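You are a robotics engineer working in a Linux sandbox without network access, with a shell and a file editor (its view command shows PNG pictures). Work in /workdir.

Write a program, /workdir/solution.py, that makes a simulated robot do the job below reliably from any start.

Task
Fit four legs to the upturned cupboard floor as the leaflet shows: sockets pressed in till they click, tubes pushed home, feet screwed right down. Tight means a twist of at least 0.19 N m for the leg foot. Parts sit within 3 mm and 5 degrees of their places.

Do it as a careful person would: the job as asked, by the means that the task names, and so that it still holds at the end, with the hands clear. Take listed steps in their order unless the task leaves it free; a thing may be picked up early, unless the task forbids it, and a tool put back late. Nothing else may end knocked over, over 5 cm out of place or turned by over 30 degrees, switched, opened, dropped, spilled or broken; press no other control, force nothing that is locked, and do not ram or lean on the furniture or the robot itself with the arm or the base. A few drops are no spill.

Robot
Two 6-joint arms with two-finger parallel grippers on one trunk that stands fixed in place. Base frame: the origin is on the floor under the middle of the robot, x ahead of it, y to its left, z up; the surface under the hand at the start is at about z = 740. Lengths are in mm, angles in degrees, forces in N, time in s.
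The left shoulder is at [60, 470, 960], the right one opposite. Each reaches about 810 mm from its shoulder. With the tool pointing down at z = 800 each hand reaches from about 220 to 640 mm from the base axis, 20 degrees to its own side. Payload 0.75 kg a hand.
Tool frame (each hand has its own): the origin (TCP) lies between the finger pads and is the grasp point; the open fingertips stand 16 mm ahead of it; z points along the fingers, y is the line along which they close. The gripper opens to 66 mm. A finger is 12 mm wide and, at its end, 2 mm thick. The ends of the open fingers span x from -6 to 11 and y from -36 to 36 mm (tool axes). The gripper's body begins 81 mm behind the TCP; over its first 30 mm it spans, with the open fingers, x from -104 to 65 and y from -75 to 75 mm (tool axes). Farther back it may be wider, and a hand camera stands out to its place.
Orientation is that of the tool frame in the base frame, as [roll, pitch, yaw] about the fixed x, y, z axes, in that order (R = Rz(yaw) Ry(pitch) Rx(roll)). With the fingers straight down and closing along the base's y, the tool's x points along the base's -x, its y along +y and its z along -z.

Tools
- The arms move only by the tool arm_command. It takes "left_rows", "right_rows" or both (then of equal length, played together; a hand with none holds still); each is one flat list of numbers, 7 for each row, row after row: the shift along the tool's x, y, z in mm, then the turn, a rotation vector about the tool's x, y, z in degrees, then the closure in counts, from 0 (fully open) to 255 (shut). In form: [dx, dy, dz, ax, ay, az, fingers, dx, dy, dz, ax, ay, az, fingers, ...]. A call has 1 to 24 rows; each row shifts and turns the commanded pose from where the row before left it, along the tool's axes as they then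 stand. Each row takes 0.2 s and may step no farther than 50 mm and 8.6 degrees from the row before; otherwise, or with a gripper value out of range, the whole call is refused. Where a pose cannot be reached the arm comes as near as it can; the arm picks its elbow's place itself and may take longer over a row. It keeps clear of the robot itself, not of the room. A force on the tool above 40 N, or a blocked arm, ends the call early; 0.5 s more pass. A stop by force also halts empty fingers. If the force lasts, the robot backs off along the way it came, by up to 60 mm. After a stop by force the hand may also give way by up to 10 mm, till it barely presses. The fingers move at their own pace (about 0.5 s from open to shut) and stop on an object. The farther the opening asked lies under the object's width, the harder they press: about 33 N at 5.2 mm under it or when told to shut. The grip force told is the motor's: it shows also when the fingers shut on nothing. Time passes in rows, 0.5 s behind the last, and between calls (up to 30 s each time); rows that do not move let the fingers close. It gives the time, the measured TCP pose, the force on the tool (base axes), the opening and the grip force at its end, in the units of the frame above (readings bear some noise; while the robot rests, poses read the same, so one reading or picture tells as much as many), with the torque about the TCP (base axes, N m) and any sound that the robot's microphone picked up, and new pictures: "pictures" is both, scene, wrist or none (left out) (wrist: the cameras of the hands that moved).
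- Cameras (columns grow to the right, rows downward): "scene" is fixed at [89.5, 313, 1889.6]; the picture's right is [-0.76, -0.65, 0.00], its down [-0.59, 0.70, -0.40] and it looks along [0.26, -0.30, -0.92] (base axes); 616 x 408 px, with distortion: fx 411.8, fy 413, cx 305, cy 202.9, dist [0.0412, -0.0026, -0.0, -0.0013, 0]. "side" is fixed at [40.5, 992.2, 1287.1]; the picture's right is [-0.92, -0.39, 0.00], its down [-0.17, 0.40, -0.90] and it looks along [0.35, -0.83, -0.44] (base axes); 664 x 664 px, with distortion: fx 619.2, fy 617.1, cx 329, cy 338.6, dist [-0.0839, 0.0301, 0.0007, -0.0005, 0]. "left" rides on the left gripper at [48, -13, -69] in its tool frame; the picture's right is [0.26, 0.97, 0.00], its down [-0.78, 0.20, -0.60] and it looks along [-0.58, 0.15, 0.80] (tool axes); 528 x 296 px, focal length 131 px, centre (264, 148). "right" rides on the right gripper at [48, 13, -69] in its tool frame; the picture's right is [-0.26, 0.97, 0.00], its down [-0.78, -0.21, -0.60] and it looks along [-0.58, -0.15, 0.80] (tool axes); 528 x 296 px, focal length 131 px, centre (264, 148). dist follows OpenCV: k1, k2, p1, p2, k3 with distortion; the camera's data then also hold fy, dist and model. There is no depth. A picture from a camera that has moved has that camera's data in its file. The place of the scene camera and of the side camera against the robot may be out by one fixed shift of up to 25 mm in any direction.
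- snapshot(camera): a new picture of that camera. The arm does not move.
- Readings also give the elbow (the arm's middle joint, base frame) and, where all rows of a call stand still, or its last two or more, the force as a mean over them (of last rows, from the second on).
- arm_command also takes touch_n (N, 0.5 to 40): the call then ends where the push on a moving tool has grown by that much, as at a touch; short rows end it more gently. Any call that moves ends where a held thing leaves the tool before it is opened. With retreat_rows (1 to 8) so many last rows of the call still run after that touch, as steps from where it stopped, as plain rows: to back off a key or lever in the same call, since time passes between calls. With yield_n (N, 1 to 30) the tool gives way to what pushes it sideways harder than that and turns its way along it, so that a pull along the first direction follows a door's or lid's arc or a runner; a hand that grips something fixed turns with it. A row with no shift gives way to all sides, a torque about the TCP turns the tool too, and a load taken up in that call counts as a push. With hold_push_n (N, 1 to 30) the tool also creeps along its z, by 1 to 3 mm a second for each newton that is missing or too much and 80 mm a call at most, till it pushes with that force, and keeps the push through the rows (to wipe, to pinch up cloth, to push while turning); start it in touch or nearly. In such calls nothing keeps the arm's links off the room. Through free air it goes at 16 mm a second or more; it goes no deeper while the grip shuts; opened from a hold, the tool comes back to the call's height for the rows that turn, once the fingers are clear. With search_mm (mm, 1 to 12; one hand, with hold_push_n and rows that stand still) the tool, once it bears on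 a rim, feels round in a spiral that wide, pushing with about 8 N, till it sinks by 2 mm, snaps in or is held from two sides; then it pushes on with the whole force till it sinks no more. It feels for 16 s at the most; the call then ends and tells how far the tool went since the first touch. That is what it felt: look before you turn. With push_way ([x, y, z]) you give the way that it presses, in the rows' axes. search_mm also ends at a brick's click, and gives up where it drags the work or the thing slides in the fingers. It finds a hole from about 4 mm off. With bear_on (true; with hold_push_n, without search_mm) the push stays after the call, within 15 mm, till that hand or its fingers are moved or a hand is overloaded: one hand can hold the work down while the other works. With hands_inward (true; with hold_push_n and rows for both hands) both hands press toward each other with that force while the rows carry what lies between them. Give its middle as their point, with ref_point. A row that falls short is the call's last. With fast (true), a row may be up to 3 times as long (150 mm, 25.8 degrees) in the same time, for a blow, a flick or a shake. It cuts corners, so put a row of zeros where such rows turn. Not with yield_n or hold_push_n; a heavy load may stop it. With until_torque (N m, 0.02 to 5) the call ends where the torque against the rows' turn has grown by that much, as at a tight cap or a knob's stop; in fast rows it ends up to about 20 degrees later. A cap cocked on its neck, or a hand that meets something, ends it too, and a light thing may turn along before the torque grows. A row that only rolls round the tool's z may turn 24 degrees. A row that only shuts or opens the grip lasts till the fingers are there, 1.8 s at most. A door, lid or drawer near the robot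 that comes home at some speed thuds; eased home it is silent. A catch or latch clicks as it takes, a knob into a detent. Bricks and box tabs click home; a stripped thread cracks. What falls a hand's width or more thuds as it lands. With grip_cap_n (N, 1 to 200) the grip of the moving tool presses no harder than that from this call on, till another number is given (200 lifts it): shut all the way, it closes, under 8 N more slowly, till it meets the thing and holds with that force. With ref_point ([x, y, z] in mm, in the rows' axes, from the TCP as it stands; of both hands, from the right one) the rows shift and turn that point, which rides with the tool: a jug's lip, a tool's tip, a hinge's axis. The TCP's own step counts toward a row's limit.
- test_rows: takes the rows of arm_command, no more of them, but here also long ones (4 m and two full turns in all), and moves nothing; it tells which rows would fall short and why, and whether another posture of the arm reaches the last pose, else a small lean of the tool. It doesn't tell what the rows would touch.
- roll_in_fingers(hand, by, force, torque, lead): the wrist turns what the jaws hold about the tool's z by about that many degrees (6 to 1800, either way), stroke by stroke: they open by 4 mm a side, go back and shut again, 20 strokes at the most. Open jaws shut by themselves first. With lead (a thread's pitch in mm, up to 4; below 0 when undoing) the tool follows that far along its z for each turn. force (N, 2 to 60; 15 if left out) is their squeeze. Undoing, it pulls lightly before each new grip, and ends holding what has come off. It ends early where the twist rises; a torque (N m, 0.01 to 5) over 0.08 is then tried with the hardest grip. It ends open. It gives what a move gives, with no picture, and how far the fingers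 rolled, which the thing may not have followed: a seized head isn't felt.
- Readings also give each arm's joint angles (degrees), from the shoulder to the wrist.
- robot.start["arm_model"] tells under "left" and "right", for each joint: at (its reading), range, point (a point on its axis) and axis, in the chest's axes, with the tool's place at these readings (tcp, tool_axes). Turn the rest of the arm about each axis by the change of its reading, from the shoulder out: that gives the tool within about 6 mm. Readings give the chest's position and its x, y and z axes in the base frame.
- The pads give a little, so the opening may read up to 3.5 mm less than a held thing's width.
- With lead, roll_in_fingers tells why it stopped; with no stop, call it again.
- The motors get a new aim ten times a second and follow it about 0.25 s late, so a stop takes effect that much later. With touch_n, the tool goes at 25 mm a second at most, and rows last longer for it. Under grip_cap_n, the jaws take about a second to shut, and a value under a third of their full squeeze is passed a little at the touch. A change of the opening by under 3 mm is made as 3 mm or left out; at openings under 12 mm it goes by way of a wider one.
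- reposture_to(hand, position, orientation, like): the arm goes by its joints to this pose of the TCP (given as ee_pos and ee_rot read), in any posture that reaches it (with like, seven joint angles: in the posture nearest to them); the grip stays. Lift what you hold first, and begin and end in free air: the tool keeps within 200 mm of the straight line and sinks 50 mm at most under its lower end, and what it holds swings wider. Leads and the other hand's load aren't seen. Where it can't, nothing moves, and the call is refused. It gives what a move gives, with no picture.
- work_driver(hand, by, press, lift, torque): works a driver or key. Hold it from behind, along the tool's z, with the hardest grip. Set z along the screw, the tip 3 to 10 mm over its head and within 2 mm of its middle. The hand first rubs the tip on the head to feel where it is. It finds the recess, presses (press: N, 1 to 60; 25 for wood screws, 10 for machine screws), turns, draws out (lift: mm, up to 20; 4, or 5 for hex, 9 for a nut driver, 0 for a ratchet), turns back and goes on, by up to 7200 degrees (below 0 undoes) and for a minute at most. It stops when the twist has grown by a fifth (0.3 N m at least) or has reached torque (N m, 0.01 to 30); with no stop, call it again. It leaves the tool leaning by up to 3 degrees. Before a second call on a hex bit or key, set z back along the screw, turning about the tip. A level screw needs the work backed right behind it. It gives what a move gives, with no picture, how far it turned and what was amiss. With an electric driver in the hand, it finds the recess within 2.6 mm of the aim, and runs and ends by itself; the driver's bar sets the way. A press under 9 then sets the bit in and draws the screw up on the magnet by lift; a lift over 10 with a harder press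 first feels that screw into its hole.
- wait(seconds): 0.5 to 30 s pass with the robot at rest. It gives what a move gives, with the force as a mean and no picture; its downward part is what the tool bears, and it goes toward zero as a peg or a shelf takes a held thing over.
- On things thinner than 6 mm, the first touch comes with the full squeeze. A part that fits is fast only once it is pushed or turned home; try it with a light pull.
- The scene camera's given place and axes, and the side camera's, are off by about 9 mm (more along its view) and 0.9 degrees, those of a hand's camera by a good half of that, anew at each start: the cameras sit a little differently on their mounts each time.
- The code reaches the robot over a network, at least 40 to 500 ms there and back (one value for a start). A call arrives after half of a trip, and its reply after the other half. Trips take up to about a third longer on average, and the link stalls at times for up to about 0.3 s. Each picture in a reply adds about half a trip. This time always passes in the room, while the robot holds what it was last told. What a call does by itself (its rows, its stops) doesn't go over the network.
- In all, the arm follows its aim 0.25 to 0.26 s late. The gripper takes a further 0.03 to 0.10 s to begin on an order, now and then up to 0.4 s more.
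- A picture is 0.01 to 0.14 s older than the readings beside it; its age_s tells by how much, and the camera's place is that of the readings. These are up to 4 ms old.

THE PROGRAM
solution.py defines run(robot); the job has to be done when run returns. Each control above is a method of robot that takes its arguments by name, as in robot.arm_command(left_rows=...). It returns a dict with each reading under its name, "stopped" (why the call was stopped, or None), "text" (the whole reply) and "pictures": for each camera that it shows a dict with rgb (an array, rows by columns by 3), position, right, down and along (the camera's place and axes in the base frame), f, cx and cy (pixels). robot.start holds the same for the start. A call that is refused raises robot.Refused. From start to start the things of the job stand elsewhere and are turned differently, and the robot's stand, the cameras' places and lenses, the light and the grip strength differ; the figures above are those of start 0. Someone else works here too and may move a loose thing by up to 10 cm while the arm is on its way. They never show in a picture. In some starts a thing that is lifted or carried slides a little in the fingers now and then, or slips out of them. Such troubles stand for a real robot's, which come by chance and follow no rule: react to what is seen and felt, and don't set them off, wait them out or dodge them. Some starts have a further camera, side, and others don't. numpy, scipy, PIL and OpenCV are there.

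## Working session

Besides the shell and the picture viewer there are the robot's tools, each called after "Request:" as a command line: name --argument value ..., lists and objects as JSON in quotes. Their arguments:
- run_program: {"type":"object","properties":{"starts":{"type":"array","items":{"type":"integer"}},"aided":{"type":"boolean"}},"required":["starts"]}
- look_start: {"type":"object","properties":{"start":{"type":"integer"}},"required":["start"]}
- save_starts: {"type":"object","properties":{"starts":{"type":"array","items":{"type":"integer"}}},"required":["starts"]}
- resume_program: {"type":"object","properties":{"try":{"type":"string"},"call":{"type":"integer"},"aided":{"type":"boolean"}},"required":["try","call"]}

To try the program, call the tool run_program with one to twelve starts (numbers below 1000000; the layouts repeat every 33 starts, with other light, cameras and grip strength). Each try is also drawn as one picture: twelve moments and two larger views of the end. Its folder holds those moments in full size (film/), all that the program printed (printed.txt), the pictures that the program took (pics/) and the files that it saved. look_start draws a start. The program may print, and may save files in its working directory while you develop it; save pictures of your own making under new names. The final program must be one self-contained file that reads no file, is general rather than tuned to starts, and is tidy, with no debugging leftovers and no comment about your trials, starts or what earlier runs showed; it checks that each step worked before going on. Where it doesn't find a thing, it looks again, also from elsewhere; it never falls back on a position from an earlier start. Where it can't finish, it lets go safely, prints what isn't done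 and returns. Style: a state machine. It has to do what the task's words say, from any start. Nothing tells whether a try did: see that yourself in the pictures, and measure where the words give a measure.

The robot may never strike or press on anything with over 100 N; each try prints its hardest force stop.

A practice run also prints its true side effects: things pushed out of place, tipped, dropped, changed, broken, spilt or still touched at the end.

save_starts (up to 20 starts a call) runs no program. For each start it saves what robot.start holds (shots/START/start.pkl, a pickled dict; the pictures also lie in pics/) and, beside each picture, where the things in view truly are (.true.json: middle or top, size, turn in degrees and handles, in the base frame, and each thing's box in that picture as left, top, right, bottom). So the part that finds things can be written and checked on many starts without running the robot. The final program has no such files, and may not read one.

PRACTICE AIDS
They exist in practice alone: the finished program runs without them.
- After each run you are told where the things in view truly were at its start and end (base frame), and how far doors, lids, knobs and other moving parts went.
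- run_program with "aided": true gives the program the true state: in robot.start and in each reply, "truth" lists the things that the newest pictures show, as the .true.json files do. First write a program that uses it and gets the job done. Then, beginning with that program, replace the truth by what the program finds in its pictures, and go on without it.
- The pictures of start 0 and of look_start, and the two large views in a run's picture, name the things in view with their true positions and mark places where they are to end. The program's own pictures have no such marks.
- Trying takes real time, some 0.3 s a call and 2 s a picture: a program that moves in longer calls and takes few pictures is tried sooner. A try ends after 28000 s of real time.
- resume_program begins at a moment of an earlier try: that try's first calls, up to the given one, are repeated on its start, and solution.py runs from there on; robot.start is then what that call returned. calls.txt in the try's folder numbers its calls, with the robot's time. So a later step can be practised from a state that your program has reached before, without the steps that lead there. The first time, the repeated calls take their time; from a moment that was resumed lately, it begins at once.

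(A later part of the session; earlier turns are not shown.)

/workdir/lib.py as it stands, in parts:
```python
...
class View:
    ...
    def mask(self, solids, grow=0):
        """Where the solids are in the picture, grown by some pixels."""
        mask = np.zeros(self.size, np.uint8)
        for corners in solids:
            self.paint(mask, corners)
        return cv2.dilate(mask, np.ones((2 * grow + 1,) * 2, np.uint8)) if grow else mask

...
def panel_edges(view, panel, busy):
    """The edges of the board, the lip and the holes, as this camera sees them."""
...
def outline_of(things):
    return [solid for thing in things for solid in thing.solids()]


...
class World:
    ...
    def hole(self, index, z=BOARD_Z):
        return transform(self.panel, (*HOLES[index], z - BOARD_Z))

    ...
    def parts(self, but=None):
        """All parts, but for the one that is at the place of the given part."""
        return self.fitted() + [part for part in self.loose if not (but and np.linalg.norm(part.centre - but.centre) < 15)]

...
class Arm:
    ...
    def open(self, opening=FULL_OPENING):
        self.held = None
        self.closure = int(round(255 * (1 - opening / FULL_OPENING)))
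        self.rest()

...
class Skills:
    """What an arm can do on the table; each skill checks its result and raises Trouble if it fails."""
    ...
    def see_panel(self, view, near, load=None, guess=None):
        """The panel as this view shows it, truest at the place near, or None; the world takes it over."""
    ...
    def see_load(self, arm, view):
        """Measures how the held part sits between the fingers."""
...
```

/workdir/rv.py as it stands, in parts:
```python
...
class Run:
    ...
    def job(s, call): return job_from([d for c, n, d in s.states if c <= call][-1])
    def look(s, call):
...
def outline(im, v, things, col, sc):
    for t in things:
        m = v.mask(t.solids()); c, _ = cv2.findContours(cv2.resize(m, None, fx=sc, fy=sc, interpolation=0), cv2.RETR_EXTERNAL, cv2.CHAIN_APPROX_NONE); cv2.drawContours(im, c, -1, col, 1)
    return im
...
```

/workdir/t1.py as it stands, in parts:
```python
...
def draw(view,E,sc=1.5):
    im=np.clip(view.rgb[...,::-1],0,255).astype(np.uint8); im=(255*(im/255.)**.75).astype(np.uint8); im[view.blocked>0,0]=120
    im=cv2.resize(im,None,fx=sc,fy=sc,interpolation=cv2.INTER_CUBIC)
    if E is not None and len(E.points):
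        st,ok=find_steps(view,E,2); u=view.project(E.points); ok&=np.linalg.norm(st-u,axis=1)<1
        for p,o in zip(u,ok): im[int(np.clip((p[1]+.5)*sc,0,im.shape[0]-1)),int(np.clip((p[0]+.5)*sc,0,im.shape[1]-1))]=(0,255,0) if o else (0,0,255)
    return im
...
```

```bash
cd /workdir && cat > seg.py <<'EOF'
import sys, re
run, st = sys.argv[1].split('_'); a, b = int(sys.argv[2]), int(sys.argv[3]); w = int(sys.argv[4]) if len(sys.argv) > 4 else 175
call = 0
for l in open(f'runs/{run}_start{st}/log.txt'):
    m = re.match(r' *(\d+) +[\d.]+ [lr] ', l)
    if m: call = int(m.group(1)); l = l[:5] + re.sub(r' +', ' ', l[12:])
    if a <= call <= b: print(re.sub(r'array|np.float64| {3,}', ' ', l.rstrip())[:w])
EOF
python3 seg.py 032_18 547 592
```

```text
 547 l travel<go P 361.4 76.6 973.6 z 8.5 -11.0 q6 2 F 7.8 -8.9 0.7 M -0.08 e [-0.2 -1.9 0.1 -0.0 -0.3 -0.1] g 53.0
 548 l look<look_at P 361.3 76.6 973.6 z 8.5 -11.0 q6 2 F 7.0 -8.8 0.5 M -0.08 e [-0.2 -1.9 0.0 -0.0 -0.3 -0.1] g 53.0
 TRUE pane(410,9,758.0 t0 y-90)
 see_panel 0.1s ( ([424.3,  25.9, 758.6]),  ([ 0.0, -0.1,  1.7]))
 549 l rest<open P 361.0 76.6 973.8 z 8.5 -11.0 q6 2 F 4.1 -5.3 -0.5 M -0.01 e [-0.1 -1.8 -0.0 -0.0 -0.3 -0.1] g 3.8
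 550 l travel<go P 570.4 -9.4 797.6 z 23.4 -23.1 q6 -20 F -13.0 11.8 2.3 M -0.09 e [-0.1 -0.2 -1.8 0.1 -0.2 -0.5] g 3.8
 551 l hook<settle P 572.7 -15.3 780.3 z 23.9 -23.9 q6 -21 F -13.7 11.6 4.0 M -0.01 e [ 0.2 -0.5 -1.4 0.3 -0.3 -0.2] g 3.8
 552 l trim<settle P 574.8 -13.4 780.4 z 24.4 -23.4 q6 -21 F -10.0 8.7 2.6 M 0.01 e [ 0.2 -0.5 -1.4 0.1 0.3 -0.1] g 3.8
 553 l advance<advance_to P 577.1 -15.0 778.7 z 25.0 -23.8 q6 -21 F 2.8 -2.1 2.8 M -0.04 e [ 0.2 -0.2 -1.2 -0.0 0.2 -0.1] g 3.8
!!! TROUBLE the fingers did not get down behind the panel
=== RECOVER call 553 t 1009
 554 l relax<get_clear P 576.1 -13.6 773.9 z 24.9 -23.6 q6 -21 F 10.2 -9.1 -2.9 M -0.06 e [-0.1 -1.1 -1.5 -0.1 0.6 -0.3] g 3.8
 555 l rest<get_clear P 575.9 -13.6 773.9 z 24.9 -23.6 q6 -21 F 10.3 -8.8 -2.6 M -0.04 e [-0.1 -1.1 -1.6 -0.1 0.6 -0.3] g 3.8
 556 l rest<open P 575.7 -12.8 773.4 z 24.8 -23.4 q6 -21 F 0.7 -0.0 -1.5 M -0.03 e [-0.1 -1.1 -1.5 -0.3 0.2 -0.3] g 19.8
 557 l travel<get_clear P 552.6 9.8 792.7 z 24.1 -22.5 q6 -22 F 13.3 -11.3 -5.4 M -0.09 e [ 0.0 -1.9 -1.3 -0.4 0.6 0.5] g 19.8
 558 l anchor<get_clear P 552.3 9.9 792.6 z 24.1 -22.3 q6 -22 F -1.2 0.5 -4.1 M -0.02 e [ 0.0 -1.9 -1.2 -0.5 0.4 0.7] g 19.8
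 559 l travel<go P 359.7 71.8 973.7 z 8.5 -11.3 q6 1 F 7.8 -8.9 -0.1 M 0.12 e [-0.0 -1.8 -0.0 -0.0 -0.0 0.7] g 19.8
 560 l look<look_at P 359.3 72.1 974.3 z 8.5 -11.3 q6 1 F 6.8 -9.0 0.3 M 0.14 e [-0.0 -1.7 -0.1 -0.0 -0.1 0.6] g 19.8
 TRUE pane(410,9,758.0 t0 y-90)
 see_panel 0.2s ( ([424.2,  26.0, 758.4]),  ([ 0.1, -0.1,  1.6]))
 561 l travel<go P 474.5 19.2 932.4 z 29.0 -9.8 q6 -13 F -7.0 9.6 0.6 M -0.04 e [ 0.2 -0.9 -0.4 0.4 -0.8 -0.4] g 19.8
 562 l look<look_at P 474.6 19.1 932.5 z 29.0 -9.8 q6 -13 F -7.2 9.7 -0.1 M -0.03 e [ 0.2 -1.0 -0.3 0.5 -0.8 -0.4] g 19.8
 TRUE pane(410,9,758.0 t0 y-90)
 563 l travel<go P 536.8 82.2 931.5 z 11.8 -28.8 q6 17 F -3.0 1.6 -0.3 M 0.04 e [-0.1 -1.1 -0.4 -0.0 -0.1 -0.0] g 19.8
 564 l look<look_at P 536.8 82.0 931.6 z 11.8 -28.8 q6 17 F -2.5 1.8 0.0 M 0.10 e [-0.1 -1.2 -0.4 -0.0 -0.1 0.0] g 19.8
 TRUE pane(410,9,758.0 t0 y-90)
 see_panel 0.2s ( ([427.6,  24.8, 757.7]),  ([-0.0, -0.1,  1.5]))
 find_parts 0.0s
=== CHOOSE call 564 t 1024
=== SLIDE call 564 t 1024 ( ([405.4,  26.6]),  ([427.6,  24.8]))
 565 l travel<go P 362.6 70.0 972.1 z 8.7 -11.3 q6 1 F 7.5 -8.4 0.3 M -0.09 e [ 0.1 -1.9 -0.2 -0.2 0.3 0.0] g 19.8
 566 l look<look_at P 362.6 70.1 972.1 z 8.7 -11.3 q6 1 F 7.1 -8.6 0.4 M -0.05 e [ 0.1 -1.9 -0.2 -0.2 0.3 -0.0] g 19.8
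 TRUE pane(410,9,758.0 t0 y-90)
 see_panel 0.2s ( ([424.7,  25.2, 758.3]),  ([ 0.1, -0.2,  1.8]))
 567 l rest<open P 362.3 70.4 972.2 z 8.6 -11.2 q6 2 F 5.9 -7.3 -0.3 M -0.03 e [ 0.1 -1.9 -0.2 -0.1 0.2 -0.1] g 3.4
 568 l travel<go P 566.6 -1.0 795.8 z 23.6 -23.1 q6 64 F -11.9 10.7 3.2 M 0.05 e [ 0.2 -1.0 -0.6 0.1 -0.4 0.2] g 3.4
 569 l hook<settle P 572.2 0.1 782.3 z 24.4 -23.4 q6 64 F -12.6 10.6 3.1 M 0.00 e [ 0.3 -0.7 -0.8 -0.1 -0.4 0.1] g 3.4
 570 l advance<advance_to P 572.5 -0.1 773.3 z 24.3 -23.4 q6 64 F -11.4 9.2 3.9 M 0.04 e [ 0.3 -0.9 -0.5 0.1 -0.6 0.0] g 3.4
 571 l advance<advance_to P 572.5 -0.1 764.4 z 24.3 -23.4 q6 64 F -12.8 9.8 4.1 M 0.05 e [ 0.3 -1.0 -0.3 0.1 -0.7 0.0] g 3.4
 572 l advance<drag P 562.1 8.7 764.8 z 24.9 -23.0 q6 62 F 12.2 -5.9 2.1 M -0.10 e [-1.9 -1.1 1.1 -0.4 0.5 -0.3] g 2.1
 573 l advance<drag P 551.8 12.3 765.2 z 25.3 -22.5 q6 59 F 15.3 -5.9 1.1 M -0.21 e [-3.2 -0.9 0.8 0.0 0.6 -1.2] g 2.1
 574 l advance<drag P 551.4 12.5 765.0 z 25.5 -21.8 q6 57 F 1.5 11.7 8.0 M -0.24 e [-4.4 0.3 -0.2 0.2 0.4 -1.7] g 2.1
 575 l relax<slide_panel P 551.7 11.4 765.9 z 25.4 -21.9 q6 57 F 2.3 -2.5 0.5 M 0.05 e [ 0.0 -1.4 0.0 0.5 -0.4 -0.4] g 3.4
 576 l advance<slide_panel P 557.5 13.4 790.4 z 25.0 -21.0 q6 58 F 0.2 0.2 -5.8 M 0.01 e [ 0.4 -2.7 -0.6 -0.5 -0.4 0.6] g 3.4
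 577 l travel<go P 378.1 26.9 971.6 z -1.0 1.6 q6 2 F 2.0 -1.6 -4.0 M -0.08 e [-0.3 -2.8 -0.0 -0.1 -0.3 -0.4] g 3.4
 578 l look<look_at P 378.1 26.8 972.0 z -1.0 1.6 q6 2 F 1.3 -0.9 -4.0 M -0.10 e [-0.3 -2.8 0.2 -0.1 -0.4 -0.4] g 3.4
 TRUE pane(398,11,758.0 t0 y-89)
 see_panel 0.1s ( ([411.1,  27.7, 757.0]),  ([ 0.3, -0.1,  2.6]))
=== CHOOSE call 578 t 1053
=== SLIDE call 578 t 1053 ( ([405.4,  26.6]),  ([411.1,  27.7]))
 579 l travel<go P 379.6 25.2 987.8 z -0.0 0.3 q6 2 F -10.1 14.1 -4.9 M -0.05 e [ 0.3 -1.3 0.4 -0.1 -0.6 -0.3] g 3.4
 580 l look<look_at P 379.7 25.2 987.8 z -0.0 0.3 q6 2 F -6.5 8.7 -2.4 M -0.06 e [ 0.2 -1.4 0.5 -0.1 -0.6 -0.3] g 3.4
 TRUE pane(398,11,758.0 t0 y-89)
 see_panel 0.1s ( ([411.5,  28.0, 757.4]),  ([ 0.3, -0.1,  2.7]))
 581 l rest<open P 379.8 25.2 987.8 z 0.0 0.2 q6 2 F -5.2 7.1 -1.1 M -0.09 e [ 0.2 -1.2 0.2 -0.1 -0.4 -0.4] g 3.4
 582 l travel<go P 557.9 -12.6 804.1 z 23.8 -24.0 q6 64 F -0.7 0.3 3.0 M 0.03 e [ 0.3 -1.0 0.8 -0.4 -0.9 0.6] g 3.4
 583 l hook<settle P 557.6 -5.6 774.8 z 23.1 -23.7 q6 65 F -7.9 6.4 2.8 M 0.08 e [ 0.3 -1.1 -0.0 0.1 -0.8 0.1] g 3.4
 584 l hook<settle P 558.0 -8.1 781.7 z 23.6 -24.0 q6 65 F -5.0 3.7 2.6 M 0.04 e [ 0.3 -0.9 -0.5 0.3 -0.5 -0.1] g 3.4
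 585 l advance<advance_to P 558.7 -7.8 773.5 z 23.6 -23.9 q6 65 F -9.1 7.1 3.7 M 0.02 e [ 0.2 -1.0 -0.1 0.2 -0.8 -0.1] g 3.4
 586 l advance<advance_to P 558.8 -7.8 765.5 z 23.7 -24.0 q6 65 F -8.8 7.0 3.2 M 0.07 e [ 0.2 -0.8 -0.5 0.3 -0.5 -0.2] g 3.4
 587 l advance<drag P 552.0 -3.0 764.7 z 24.5 -23.6 q6 62 F 17.7 -9.5 1.9 M -0.09 e [-2.4 -0.8 0.2 -0.4 1.2 -0.5] g 2.1
 588 l advance<drag P 551.2 -3.1 764.6 z 24.5 -22.8 q6 60 F -0.5 10.7 9.6 M -0.10 e [-3.3 0.3 -0.4 -0.5 0.5 -0.6] g 2.7
 589 l relax<slide_panel P 551.7 -4.2 764.7 z 24.6 -22.6 q6 60 F 10.0 -8.1 -1.7 M 0.00 e [ 0.1 -1.8 0.7 -0.0 -0.7 -0.1] g 3.2
 590 l advance<slide_panel P 556.6 0.0 789.5 z 24.2 -22.0 q6 61 F 0.4 -1.3 -5.5 M 0.03 e [ 0.4 -2.8 -0.6 -0.4 -0.2 0.6] g 3.4
 591 l travel<go P 376.0 23.3 971.6 z -1.0 1.6 q6 2 F 2.2 -2.2 -4.4 M -0.11 e [ 0.1 -3.4 1.1 -0.1 -0.8 -0.3] g 3.4
 592 l look<look_at P 375.9 23.3 972.0 z -0.9 1.5 q6 2 F 2.5 -3.1 -3.4 M -0.07 e [ 0.1 -3.2 0.9 -0.1 -0.6 -0.3] g 3.4
 TRUE pane(397,11,758.0 t0 y-89)
 see_panel 0.1s ( ([409.7,  27.2, 757.0]),  ([ 0.3, -0.1,  2.7]))
=== CHOOSE call 592 t 1081
=== SLIDE call 592 t 1081 ( ([405.4,  26.6]),  ([409.7,  27.2]))
```

```bash
cd /workdir && cat > st1.py <<'EOF'
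import re, glob, numpy as np
rows = []
for f in glob.glob('runs/03[12]_start*/log.txt'):
    for l in open(f):
        m = re.match(r' *(\d+) +[\d.]+ ([lr]) (\S+) +P +(\S+) +(\S+) +(\S+) z.* F +(\S+) +(\S+) +(\S+) M +(\S+) e \[(.*?)\]', l)
        if m and 'drag' in m.group(3) and int(m.group(1)) < 900:
            s = 470 if m.group(2) == 'l' else -470
            x, y, z, fx, fy, fz = map(float, m.group(4, 5, 6, 7, 8, 9)); e = np.array(m.group(11).split(), float)
            t = ((x - 60) * fy - (y - s) * fx) / 1000
            rows.append((t, e[0], fx, fy, f[5:16], m.group(2)))
for name in sorted({r[4:] for r in rows}):
    a = np.array([r[:4] for r in rows if r[4:] == name])
    print(name, len(a), 'stiff %.2f' % (-(a[:, 0] @ a[:, 1]) / (a[:, 1] @ a[:, 1])), 'max torque %.1f' % np.abs(a[:, 0]).max())
EOF
python3 st1.py; python3 seg.py 032_0 123 137 | grep -v 'TRUE\|see_'
```

```text
('032_start0/', 'l') 5 stiff 1.35 max torque 5.0
('032_start18', 'l') 13 stiff 1.48 max torque 6.4
('032_start19', 'l') 8 stiff 1.36 max torque 5.2
('032_start28', 'l') 6 stiff 1.35 max torque 4.7
('032_start8/', 'r') 4 stiff 1.39 max torque 6.5
('032_start9/', 'l') 6 stiff 1.35 max torque 5.7
('032_start9/', 'r') 34 stiff 1.25 max torque 5.0
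 123 l travel<go P 605.6 65.1 797.6 z 21.9 -17.3 q6 -24 F -13.9 10.6 2.5 M -0.12 e [-0.3 -0.2 -1.8 0.3 0.1 -0.8] g 3.8
 124 l hook<settle P 606.9 56.3 780.7 z 22.8 -17.7 q6 -25 F -15.1 10.4 2.6 M 0.10 e [ 0.3 -0.6 -1.4 -0.1 0.1 0.6] g 3.8
 125 l hook<settle P 608.3 60.3 785.6 z 22.3 -17.7 q6 -24 F -12.4 8.7 2.7 M 0.09 e [ 0.2 -0.7 -0.6 0.1 -0.8 0.5] g 3.8
 126 l advance<advance_to P 607.9 61.0 776.6 z 22.2 -17.6 q6 -24 F -13.5 10.5 3.1 M 0.07 e [ 0.2 -0.8 -0.8 0.2 -0.7 0.3] g 3.8
 127 l advance<advance_to P 608.3 60.5 771.9 z 22.3 -17.7 q6 -24 F -11.6 8.2 3.2 M 0.10 e [ 0.2 -0.8 -0.6 0.1 -0.8 0.4] g 3.8
 128 l advance<advance_to P 608.6 60.4 764.2 z 22.2 -17.6 q6 -24 F -14.7 9.9 3.6 M 0.07 e [ 0.2 -1.1 -0.0 0.1 -1.1 0.4] g 3.8
 129 l advance<drag P 596.0 68.7 763.3 z 22.8 -17.6 q6 -25 F 17.5 -8.5 0.9 M 0.03 e [-2.0 -1.0 0.3 -0.0 1.2 -0.2] g 3.8
 130 l advance<drag P 566.8 69.0 764.9 z 22.9 -17.0 q6 -30 F 16.5 -5.2 1.6 M 0.04 e [-2.9 -1.0 0.5 -0.1 0.7 -0.4] g 3.6
 131 l advance<drag P 533.4 62.7 767.2 z 23.2 -16.9 q6 -36 F 14.8 -3.3 2.8 M -0.01 e [-3.1 -0.8 0.5 -0.5 0.7 -0.3] g 3.4
 132 l advance<drag P 506.4 61.3 769.7 z 23.3 -17.2 q6 -41 F 14.6 -4.2 4.3 M 0.01 e [-3.4 -0.4 0.7 0.1 0.5 -0.8] g 3.5
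 133 l advance<drag P 506.2 60.8 769.4 z 23.6 -17.2 q6 -42 F 7.9 4.0 15.6 M -0.04 e [-3.5 1.0 0.9 -0.0 0.1 -0.6] g 3.4
 134 l relax<slide_panel P 506.9 61.5 768.9 z 23.7 -17.2 q6 -42 F 1.1 0.6 -0.6 M -0.06 e [-0.2 -1.3 -0.1 -0.1 -0.5 -0.2] g 3.8
 135 l advance<slide_panel P 511.3 61.8 796.8 z 23.1 -16.9 q6 -39 F -0.1 -0.5 -4.9 M 0.03 e [ 0.3 -2.3 -0.9 0.1 -0.2 0.2] g 3.8
 136 l travel<go P 337.8 73.4 974.6 z -0.9 1.3 q6 -2 F -0.2 0.5 -5.2 M 0.09 e [-0.2 -2.3 -0.6 -0.0 0.2 0.4] g 3.8
 137 l look<look_at P 337.8 73.3 975.0 z -0.9 1.3 q6 -2 F 0.1 -0.1 -4.2 M 0.09 e [-0.2 -2.3 -0.5 -0.0 0.1 0.4] g 3.8
=== CHOOSE call 137 t 274
=== PICK call 137 t 274 left sock(517.6,349.6,761.0 t0.0) pitch 0 open 60 -> hole 2
```

```bash
cd /workdir && python3 seg.py 032_8 286 330 165 | grep -v 'look<'
```

```text
 286 l travel<go P 324.2 117.8 821.5 z -0.1 0.3 q6 6 F -5.0 7.4 0.3 M 0.10 e [ 0.1 -0.7 -0.8 -0.0 0.2 0.5] g 38.1
 TRUE sock(329,120,801.5 t0 y-135) pane(413,-41,758.0 t0 y-91)
 see_load 0.0s ( ([-0.2,  0.2, 19.8]),  ([0.6, 0.0]), 'sock(324.3,117.8,801.2 t0.2)', 'share 1.00')
 see_panel 0.1s ( ([403.3, -30.3, 759.8]),  ([ 0.1, -0.2, -0.6]))
 288 l hook<settle P 320.7 114.1 810.0 z -0.0 0.1 q6 5 F 0.1 -0.3 1.5 M 0.04 e [ 0.2 -0.3 -0.4 0.0 0.3 0.3] g 38.1
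 TRUE sock(326,117,790.5 t0 y-135) pane(413,-41,758.0 t0 y-91)
 see_load 0.0s ( ([-0.2,  0.3, 19.8]),  ([0.6, 0.0]), 'sock(321.0,114.2,790.1 t0.5)', 'share 1.00')
 see_panel 0.2s ( ([403.0, -30.6, 760.1]),  ([ 0.0, -0.2, -0.7]))
 290 l trim<settle P 319.3 116.6 808.9 z -0.3 0.6 q6 5 F 0.6 -1.7 1.6 M 0.06 e [ 0.2 -0.3 -0.6 -0.1 0.6 0.3] g 38.1
 291 l trim<settle P 318.1 115.7 808.4 z -0.7 0.3 q6 6 F -1.1 0.2 1.8 M 0.07 e [ 0.2 -0.3 -0.7 0.2 0.2 -0.1] g 38.1
 292 l trim<settle P 319.7 116.5 806.9 z -0.3 0.6 q6 6 F -3.0 4.0 1.3 M -0.07 e [ 0.2 -0.6 -0.6 0.0 0.0 -0.1] g 38.1
 293 l trim<settle P 319.5 115.7 807.0 z -0.4 0.3 q6 6 F -2.8 3.2 1.7 M -0.03 e [ 0.2 -0.5 -0.6 -0.1 -0.0 -0.1] g 38.1
 294 l advance<advance_to P 320.3 114.6 806.9 z -0.2 0.1 q6 6 F -0.9 0.7 3.0 M -0.06 e [ 0.2 -0.3 -0.5 -0.2 -0.1 -0.0] g 38.1
 295 l trim<advance_to P 319.8 115.1 805.8 z -0.2 0.1 q6 6 F 0.3 -1.1 2.3 M -0.06 e [ 0.2 -0.3 -0.7 -0.1 0.6 -0.1] g 38.1
 296 l advance<advance_to P 319.3 116.2 801.6 z -0.5 0.5 q6 6 F -2.3 3.4 2.3 M -0.08 e [ 0.2 -0.6 -0.6 -0.2 -0.0 -0.1] g 38.1
 297 l trim<advance_to P 321.1 113.8 801.3 z 0.0 -0.2 q6 6 F 0.5 -0.7 1.8 M -0.06 e [ 0.2 -0.6 -0.7 -0.3 0.7 0.0] g 38.1
 298 l advance<advance_to P 321.7 113.2 801.0 z 0.1 -0.4 q6 6 F 0.4 -0.4 3.0 M -0.12 e [ 0.1 -0.3 -0.5 -0.3 0.4 -0.0] g 38.1
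 299 l advance<advance_to P 321.7 112.9 797.7 z 0.2 -0.4 q6 6 F -0.2 0.9 5.7 M -0.08 e [ 0.2 -0.2 -0.4 -0.3 0.2 0.0] g 38.1
 300 l advance<advance_to P 321.8 112.9 797.6 z 0.2 -0.5 q6 6 F -1.5 0.2 11.5 M -0.07 e [ 0.1 0.3 -0.4 -0.2 -0.1 -0.0] g 38.1
 301 l press<press_socket P 321.9 112.9 797.6 z 0.2 -0.4 q6 6 F -2.1 2.4 12.8 M -0.11 e [ 0.2 0.3 -0.0 -0.1 -0.1 -0.0] g 38.1
 302 l press<press_socket P 322.0 112.8 797.5 z 0.0 -0.3 q6 6 F -2.4 3.1 20.8 M 0.01 e [ 0.1 1.1 0.6 0.0 -0.2 -0.0] g 38.1
 303 l press<press_socket P 322.2 112.5 797.1 z 0.1 -0.5 q6 6 F -0.7 0.0 26.3 M 0.00 e [ 0.1 2.0 0.9 0.0 0.1 -0.0] g 38.1
 304 l press<press_socket P 322.2 112.5 797.1 z 0.1 -0.5 q6 6 F 0.4 -2.0 29.1 M 0.04 e [ 0.1 2.2 1.1 0.0 0.0 -0.0] g 38.1
 305 l press<press_socket P 322.5 112.5 796.9 z 0.2 -0.6 q6 6 F 1.5 -1.7 36.2 M 0.02 e [ 0.1 2.9 1.4 0.0 0.2 -0.1] g 38.1
 306 l shove<press_socket P 321.8 113.2 795.8 z 0.1 -0.2 q6 6 F -2.3 2.9 -0.5 M -0.03 e [ 0.2 4.0 2.2 -0.1 0.0 0.0] g 38.1 stopped in row 2 (left hand): the force on
 307 l press<press_socket P 322.0 112.8 795.5 z 0.2 -0.5 q6 6 F 3.4 -4.4 17.5 M -0.01 e [-0.0 2.0 1.1 0.0 0.5 -0.0] g 38.1
 308 l press<press_socket P 322.0 112.8 795.5 z 0.3 -0.5 q6 6 F 2.0 -2.4 20.0 M -0.01 e [-0.0 2.3 1.1 0.0 0.7 -0.0] g 38.1
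 309 l press<press_socket P 322.0 112.8 795.3 z 0.1 -0.5 q6 6 F -1.3 2.3 30.9 M 0.01 e [-0.0 3.6 1.9 0.2 0.6 -0.1] g 38.1
 310 l press<press_socket P 322.0 112.8 795.2 z 0.1 -0.5 q6 6 F 1.1 -1.4 34.6 M 0.04 e [-0.0 3.9 2.1 0.2 0.6 -0.2] g 38.1
 311 l shove<press_socket P 320.8 114.5 791.4 z -0.2 0.1 q6 6 F -3.1 2.9 0.7 M -0.01 e [-0.0 6.0 3.5 0.1 0.5 0.0] g 38.2 stopped in row 2 (left hand): the force on t
 312 l relax<fit P 320.7 114.0 792.0 z -0.3 -0.0 q6 6 F 0.0 2.2 -3.4 M 0.01 e [ 0.0 -0.8 -0.3 0.1 0.0 0.0] g 38.1
 313 l advance<fit P 321.5 112.5 816.8 z 0.2 -0.6 q6 6 F 0.0 -0.5 -5.2 M 0.04 e [ 0.0 -0.9 -0.9 0.1 0.5 -0.0] g 38.1
 TRUE sock(327,114,804.0 t1 y-135) pane(413,-41,758.0 t0 y-91)
 see_load 0.0s ( ([-1.2,  0.2, 13.4]),  ([ 0.1, -0.0]), 'sock(322.4,111.2,803.7 t0.8)', 'share 1.00')
 see_panel 0.1s ( ([402.8, -30.7, 760.1]),  ([ 0.1, -0.2, -0.7]))
 315 l hook<settle P 319.3 113.9 805.4 z 0.5 -0.6 q6 5 F -0.6 -1.7 2.2 M 0.12 e [ 0.4 0.7 -0.2 0.1 0.5 0.4] g 38.1
 316 l hook<settle P 320.6 117.3 800.5 z -0.2 0.1 q6 6 F 0.7 -1.1 2.1 M 0.10 e [ 0.1 0.6 -0.1 0.3 0.5 -0.1] g 38.1
 317 l trim<settle P 318.3 118.0 799.4 z -0.8 0.3 q6 6 F -1.7 1.9 1.9 M -0.03 e [ 0.1 0.4 -0.1 -0.0 0.1 -0.0] g 38.1
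 318 l trim<settle P 319.5 115.2 799.0 z -0.5 -0.4 q6 6 F -0.3 -0.3 2.3 M 0.03 e [ 0.1 0.3 -0.0 0.1 0.4 -0.2] g 38.1
 319 l trim<settle P 319.7 116.4 798.8 z -0.5 -0.2 q6 6 F 1.3 -2.1 0.8 M 0.03 e [ 0.0 0.4 -0.1 0.2 0.8 -0.3] g 38.1
 320 l advance<advance_to P 319.3 117.1 796.1 z -0.7 0.1 q6 6 F -1.3 1.8 2.4 M -0.04 e [ 0.0 0.4 -0.0 0.2 0.0 -0.3] g 38.1
 321 l trim<advance_to P 319.6 115.4 795.6 z -0.7 -0.4 q6 6 F -0.8 0.7 2.5 M -0.05 e [ 0.0 0.3 0.0 0.2 0.3 -0.3] g 38.1
 322 l advance<advance_to P 320.0 114.7 793.0 z -0.5 -0.7 q6 6 F 0.7 -0.6 2.9 M -0.07 e [ 0.0 0.4 -0.0 0.2 0.5 -0.4] g 38.1
 323 l advance<advance_to P 320.3 114.7 791.4 z -0.5 -0.7 q6 6 F -0.1 0.1 7.8 M -0.04 e [-0.0 0.7 0.1 0.2 0.1 -0.4] g 38.1
 324 l advance<advance_to P 320.4 114.7 791.2 z -0.5 -0.7 q6 6 F -1.3 2.5 12.5 M -0.01 e [-0.0 1.1 0.0 0.2 -0.1 -0.3] g 38.1
 325 l press<press_socket P 320.4 114.7 791.1 z -0.6 -0.8 q6 6 F 0.2 -0.1 17.7 M 0.02 e [-0.1 1.9 0.8 0.3 0.5 -0.2] g 38.1
 326 l press<press_socket P 320.4 114.7 791.1 z -0.6 -0.8 q6 6 F 1.3 -1.2 24.1 M -0.03 e [-0.1 2.3 1.0 0.3 0.5 -0.3] g 38.1
 327 l press<press_socket P 320.4 114.7 791.0 z -0.5 -0.8 q6 6 F 1.7 -1.3 27.1 M -0.04 e [-0.0 2.8 1.2 0.1 0.5 -0.2] g 38.1
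 328 l press<press_socket P 320.4 114.6 790.9 z -0.4 -0.7 q6 6 F 1.4 -1.9 34.5 M -0.09 e [ 0.0 3.6 1.7 -0.0 0.6 -0.0] g 38.1
 329 l shove<press_socket P 320.1 115.0 791.4 z -0.5 -0.6 q6 6 F -1.9 2.4 0.6 M -0.01 e [ 0.0 5.0 2.5 -0.0 0.4 -0.1] g 38.1 stopped in row 2 (left hand): the force o
 330 l press<press_socket P 320.3 114.7 791.1 z -0.5 -0.8 q6 6 F 2.4 -2.7 18.5 M -0.01 e [-0.1 1.8 1.1 0.2 0.4 -0.1] g 38.1
```

```bash
cd /workdir && cat rv.py; cat src/c_view.py | sed -n '95,295p'
```

```text
"""Offline access to the looks of a dev run."""
from t1 import *
import lib, json, glob, io, sys
from PIL import Image
def job_from(data):
    class U(pickle.Unpickler):
        def persistent_load(s, i): return None if i == 'robot' else getattr(lib, i)
        def find_class(s, m, n): return getattr(lib, n) if hasattr(lib, n) and not m.startswith(('numpy','collections','builtins')) else super().find_class(m, n)
    return U(io.BytesIO(data)).load()
class Run:
    def __init__(s, name):
        s.dir = glob.glob('/workdir/runs/%s' % name)[0]; d = pickle.load(open(s.dir + '/dev.pkl', 'rb')); s.states, s.looks = d['states'], d['looks']
        files = sorted([f for f in glob.glob(s.dir + '/pics/*.png') if f.endswith(('left.png', 'right.png'))], key=lambda f: int(f.split('/')[-1].split('_')[0]))
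        for l, f in zip(s.looks[::-1], files[::-1]): l['file'] = f
        s.last = job_from(s.states[-1][2])
    def job(s, call): return job_from([d for c, n, d in s.states if c <= call][-1])
    def look(s, call):
        l = min(s.looks, key=lambda l: abs(l['call'] - call)); job = s.job(l['call'] - 1)
        arm = [a for a in job.arms if a.side == l['side']][0]
        p = json.load(open(l['file'][:-3] + 'json')); p['rgb'] = np.array(Image.open(l['file']).convert('RGB'))
        arm.q, arm.opening = l['q'], l['opening']; arm.held = l['held'] and Part(*l['held'])
        if 'cal' in l: arm.calibration = arm.calibration.varied(l['cal'])
        w = job.world; w.panel = l['panel']; w.loose = [Part(*x) for x in l['loose']]; w.legs = l['legs']
        v = View(p, arm.calibration.camera(arm.q)); v.block_hand(arm.tool, arm.opening, 1.5); v.info = l
        return job, arm, v
def outline(im, v, things, col, sc):
    for t in things:
        m = v.mask(t.solids()); c, _ = cv2.findContours(cv2.resize(m, None, fx=sc, fy=sc, interpolation=0), cv2.RETR_EXTERNAL, cv2.CHAIN_APPROX_NONE); cv2.drawContours(im, c, -1, col, 1)
    return im
def show(run, calls, sc=1.5, cols=2, marks=True):
    ims = []
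    for c in calls:
        job, arm, v = run.look(c); w = job.world
        busy = v.blocked | v.mask(outline_of(w.parts() + ([arm.load] if arm.held else [])), grow=3)
        im = draw(v, panel_edges(v, w.panel, busy) if marks else None, sc)
        if marks: outline(im, v, w.parts(), (0, 255, 255), sc); outline(im, v, [arm.load] if arm.held else [], (255, 0, 255), sc)
        cv2.putText(im, '%d %s' % (v.info['call'], v.info['tag']), (5, 20), 0, .6, (0, 0, 255), 2); ims.append(im)
    cv2.imwrite('/workdir/v/a.png', mont(ims, cols))
if __name__ == '__main__':
    show(Run(sys.argv[1] + '*' if '_' not in sys.argv[1] else sys.argv[1].replace('_', '_start')), [int(a) for a in sys.argv[2:]])
    def block_hand(self, tool, opening, margin):
        solids = [finger_corners(opening, side, margin) for side in (-1, 1)] + [RAIL]
        self.blocked |= self.mask([transform(tool, corners) for corners in solids], grow=1)

    def from_above(self, image, grid):
        """An image laid over a grid of points; nan where the camera does not see them."""
        pixels = self.project(grid)
        seen = self.sample(self.blocked, pixels, 1.0) == 0
        return np.where(seen, self.sample(image, pixels), np.nan)


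def level_grid(frame, x_range, y_range, step):
    """Points of a frame's xy plane; x runs along the first axis."""
    x, y = np.meshgrid(np.arange(*x_range, step), np.arange(*y_range, step), indexing="ij")
    return transform(frame, np.stack([x, y, np.zeros_like(x)], -1))


def best_match(layers, grid, template, angles, allowed=None):
    """Where and how turned a template (a function of x and y that gives weights) fits best."""
    step = np.linalg.norm(grid[1, 0] - grid[0, 0])
    offsets = level_grid(pose(), (-300, 300 + step / 2), (-300, 300 + step / 2), step)
    layers = [np.nan_to_num(layer).astype(np.float32) for layer in layers]
    best = (-np.inf, None, None)
    for angle in angles:
        local = offsets @ rot_z(angle)
        score = sum(cv2.filter2D(layer, -1, weights.astype(np.float32), borderType=cv2.BORDER_CONSTANT)
                    for layer, weights in zip(layers, template(local[..., 0], local[..., 1])))
        if allowed is not None:
            score = np.where(allowed, score, -np.inf)
        index = np.unravel_index(np.argmax(score), score.shape)
        if score[index] > best[0]:
            best = (score[index], grid[index], angle)
    return best[0] * step ** 2, best[1], best[2]


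# ---------------------------------------------------------------------------------------------
# Fitting models to the edges in pictures
# ---------------------------------------------------------------------------------------------

@dataclass
class Edges:
    """Points of a model's outline; across each normal the picture's channel should rise."""
    points: np.ndarray
    normals: np.ndarray
    channel: np.ndarray

    @staticmethod
    def along(view, points, tangents, uphill, channel, busy):
        """Keeps those of the points that are in plain sight; uphill is a direction in the picture."""
        pixels = view.project(points)
        direction = view.project(points + 0.1 * tangents) - pixels
        normals = unit(np.stack([-direction[:, 1], direction[:, 0]], -1))
        normals *= np.sign(np.sum(normals * uphill, -1, keepdims=True))
        keep = (view.sample(busy, pixels, 1.0) == 0) & (np.abs(normals).sum(-1) > 0)
        return Edges(points[keep], normals[keep], np.full(keep.sum(), channel))

    @staticmethod
    def join(pieces):
        return Edges(*(np.concatenate(column) for column in
                       zip(*((e.points, e.normals, e.channel) for e in pieces))))

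    def only(self, keep):
        return Edges(self.points[keep], self.normals[keep], self.channel[keep])


@dataclass
class Fit:
    """A fitted pose, the share of the outline that the pictures confirm, and its information."""
    frame: np.ndarray
    found: int
    share: float
    information: np.ndarray


def find_steps(view, edges, reach):
    """For each outline point the pixel of the clearest rise within reach, and whether there is one."""
    pixels = view.project(edges.points)
    offsets = np.arange(-reach - 1.5, reach + 1.51, 0.5)
    lines = pixels[:, None] + edges.normals[:, None] * offsets[None, :, None]
    values = view.cues(edges, lines)
    rise = np.nan_to_num(values[:, 4:] - values[:, :-4], nan=-1.0)
    offsets = offsets[2:-2]
    peak = np.argmax(rise * (1 - 0.4 * (offsets / (reach + 1)) ** 2), axis=1)
    inner = np.clip(peak, 1, len(offsets) - 2)
    rows = np.arange(len(peak))
    before, top, after = (rise[rows, inner + k] for k in (-1, 0, 1))
    shift = offsets[inner] + np.clip(0.25 * (before - after) / np.minimum(before - 2 * top + after, -1e-6), -0.5, 0.5)
    return pixels + edges.normals * (shift[:, None] + BLUR_BIAS), (peak == inner) & (top > 0.06)


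def align(views, outline, frame, pivot, spread, reaches, axes=np.eye(3)):
    """Moves a model until its outline lies on the pictures' edges.

    outline(view, frame) gives the model's Edges. The model may turn about the pivot and shift by
    about spread (degrees about, then mm along the axes).
    """
    scale = np.kron(np.eye(2), axes.T) / np.asarray(spread, float)[:, None]
    prior = scale.T @ scale
    twist = np.zeros(6)
    errors, expected, information = np.zeros(0), 0, np.zeros((6, 6))
    for reach in reaches:
        motion = about(pivot, from_rotvec(twist[:3]), twist[3:])
        slopes, errors, expected = [np.zeros((0, 6))], [np.zeros(0)], 0
        for view in views:
            edges = outline(view, motion @ frame)
            if not len(edges.points):
                continue
            expected += len(edges.points)
            steps, found = find_steps(view, edges, reach)
            edges, steps = edges.only(found), steps[found]
            local = view.local(edges.points)
            across = edges.normals * view.focal / local[:, 2:]
            pull = np.c_[across, -np.sum(across * local[:, :2], 1) / local[:, 2]] @ view.camera[:3, :3].T
            slopes.append(np.c_[np.radians(np.cross(edges.points - pivot - twist[3:], pull)), pull])
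            errors.append(np.sum((steps - view.project(edges.points)) * edges.normals, 1))
        slopes, errors = np.vstack(slopes), np.concatenate(errors)
        change = np.zeros(6)
        for width in np.array([0.6, 0.4, 0.25, 0.2, 0.2]) * max(reach, 2.5):
            weights = 1 / (1 + ((errors - slopes @ change) / width) ** 2)
            information = (slopes.T * weights) @ slopes
            change = np.linalg.solve(information + prior, (slopes.T * weights) @ errors - prior @ twist)
        twist = twist + change
        errors = errors - slopes @ change
    found = int(np.sum(np.abs(errors) < 1.0))
    return Fit(about(pivot, from_rotvec(twist[:3]), twist[3:]) @ frame, found, found / max(expected, 1), information)


# ---------------------------------------------------------------------------------------------
# The panel
# ---------------------------------------------------------------------------------------------

def panel_edges(view, panel, busy):
    """The edges of the board, the lip and the holes, as this camera sees them."""
    eye = transform(inverse(panel), view.eye)
    low, top = TABLE_Z - BOARD_Z, LIP_Z - BOARD_Z
    (x, y), lip = BOARD_HALF, -BOARD_HALF[1] - LIP_WIDTH
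    lines = [((-x, -y + 12), (-x, y - 3), low if eye[0] < -x else 0, (1, 0), YELLOW),
             ((x, -y + 12), (x, y - 3), low if eye[0] > x else 0, (-1, 0), YELLOW),
             ((-x + 3, y), (x - 3, y), low if eye[1] > y else 0, (0, -1), YELLOW),
             ((-x + 8, -y), (x - 8, -y), 0 if eye[1] > -y else top, (0, 1), RED)]
    if eye[1] - lip < 0.7 * eye[2]:
        lines.append(((-x + 8, lip), (x - 8, lip), low if eye[1] < lip else top, (0, -1), RED))
    curves = []
    for start, end, z, uphill, channel in lines:
        points = np.linspace((*start, z), (*end, z), int(np.linalg.norm(np.subtract(end, start)) / 4))
        curves.append((points, unit(points[1] - points[0]), np.array([*uphill, 0.0]), channel))
    ring = np.array([heading(a) for a in range(0, 360, 30)])
    curves += [((*hole, 0) + HOLE_RADIUS * ring, np.cross(UP, ring), ring, RED) for hole in HOLES]
    pieces = []
    for points, tangents, uphill, channel in curves:
        world = transform(panel, points)
        uphill = view.project(transform(panel, points + 0.1 * uphill)) - view.project(world)
        pieces.append(Edges.along(view, world, tangents @ panel[:3, :3].T, uphill, channel, busy))
    return Edges.join(pieces)


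def panel_support(view, panel, busy):
    """How well a view confirms the panel's place (0 to 1), in the direction in which it does so least."""
    edges = panel_edges(view, panel, busy)
    pixels = view.project(edges.points)
    inner, outer = (view.cues(edges, pixels + side * 2.5 * edges.normals) for side in (1, -1))
    found = inner - outer > 0.14
    weights = [np.sum((view.project(edges.points + way) - pixels) * edges.normals, 1) ** 2 for way in panel[:3, :2].T]
    return min(weight[found].sum() / (weight.sum() + 1.0) for weight in weights)


def panel_template(x, y):
    def within(margin):
        return (np.abs(x) < BOARD_HALF[0] + margin) & (np.abs(y) < BOARD_HALF[1] + margin)
    lip = (np.abs(x) < BOARD_HALF[0]) & (np.abs(y + BOARD_HALF[1] + LIP_WIDTH / 2) < LIP_WIDTH / 2)
    return [1.0 * within(0) + 1.0 * (within(0) & ~within(-30)) - 2.0 * (within(32) & ~within(0)), 2.0 * lip]


def search_panel(view, guess, reach, turn):
    """Finds the panel roughly, by its yellow board and its blue lip, near a guessed pose."""
    grid = level_grid(guess, (-reach - 170, reach + 170), (-reach - 250, reach + 250), 5.0)
    red, green, blue = (view.from_above(view.log[..., k], grid) for k in range(3))
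    if np.isfinite(red).sum() < 500:
        return guess
    bright = red > np.nanpercentile(red, 80) - 0.45
    yellow = green - blue
    split = np.mean(np.percentile(yellow[bright], [20, 90]))
    board = np.where(bright & (red - green < 0.35), np.clip((yellow - split) / 0.05, -1, 1), 0.0)
    lip = ~bright & (blue - red > np.median((blue - red)[bright]) + 0.35)
    allowed = np.linalg.norm(grid - guess[:3, 3], axis=-1) <= reach
    _, middle, angle = best_match([board, lip], grid, panel_template, np.arange(-turn, turn + 0.1, 3.0), allowed)
    return pose(guess[:3, :3] @ rot_z(angle), middle)


def align_panel(view, guess, doubt, tight=1.0):
    """Fits the panel in a hand camera's picture, trying start points up to doubt mm from the guess."""
    def outline(v, frame):
        return panel_edges(v, frame, v.blocked)

    pivot = np.array([*view.eye[:2], BOARD_Z])
    spread = np.array([4, 4, 4, 15, 15, 10])
    steps = np.arange(-doubt, doubt + 1, 20)
    fits = [align([view], outline, shifted(guess, (x, y, 0)), pivot, spread * tight, (8, 6, 4, 3))
            for x in steps for y in steps]
    best = max(fits, key=lambda fit: fit.found * fit.share)
    return align([view], outline, best.frame, pivot, spread, (3, 2, 2))
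```

```bash
cd /workdir && cat > t18.py <<'EOF'
from rv import *
run = Run('032_start8'); job, arm, v = run.look(289); w = job.world
sk = Skills(w); sk.see_load(arm, v); f = sk.see_panel(v, w.hole(0), arm.load)
busy = v.blocked | v.mask(outline_of(w.parts() + [arm.load]), grow=3)
e = panel_edges(v, f, busy); im = draw(v, e, 2.5); outline(im, v, [arm.load], (255, 0, 255), 2.5)
cv2.imwrite('v/a.png', im); print(v.eye, f[:3, 3], arm.calibration.values, v.focal)
EOF
python3 t18.py
```

```text
[287.08 150.04 887.89] [403.05 -30.58 760.11] [ 0.04 -0.03 -0.4  -0.36  2.27  0.68  0.04  0.03 -1.76 -0.19  0.    0.01 -0.13  1.59 -8.58] [131.4 131.4]
```

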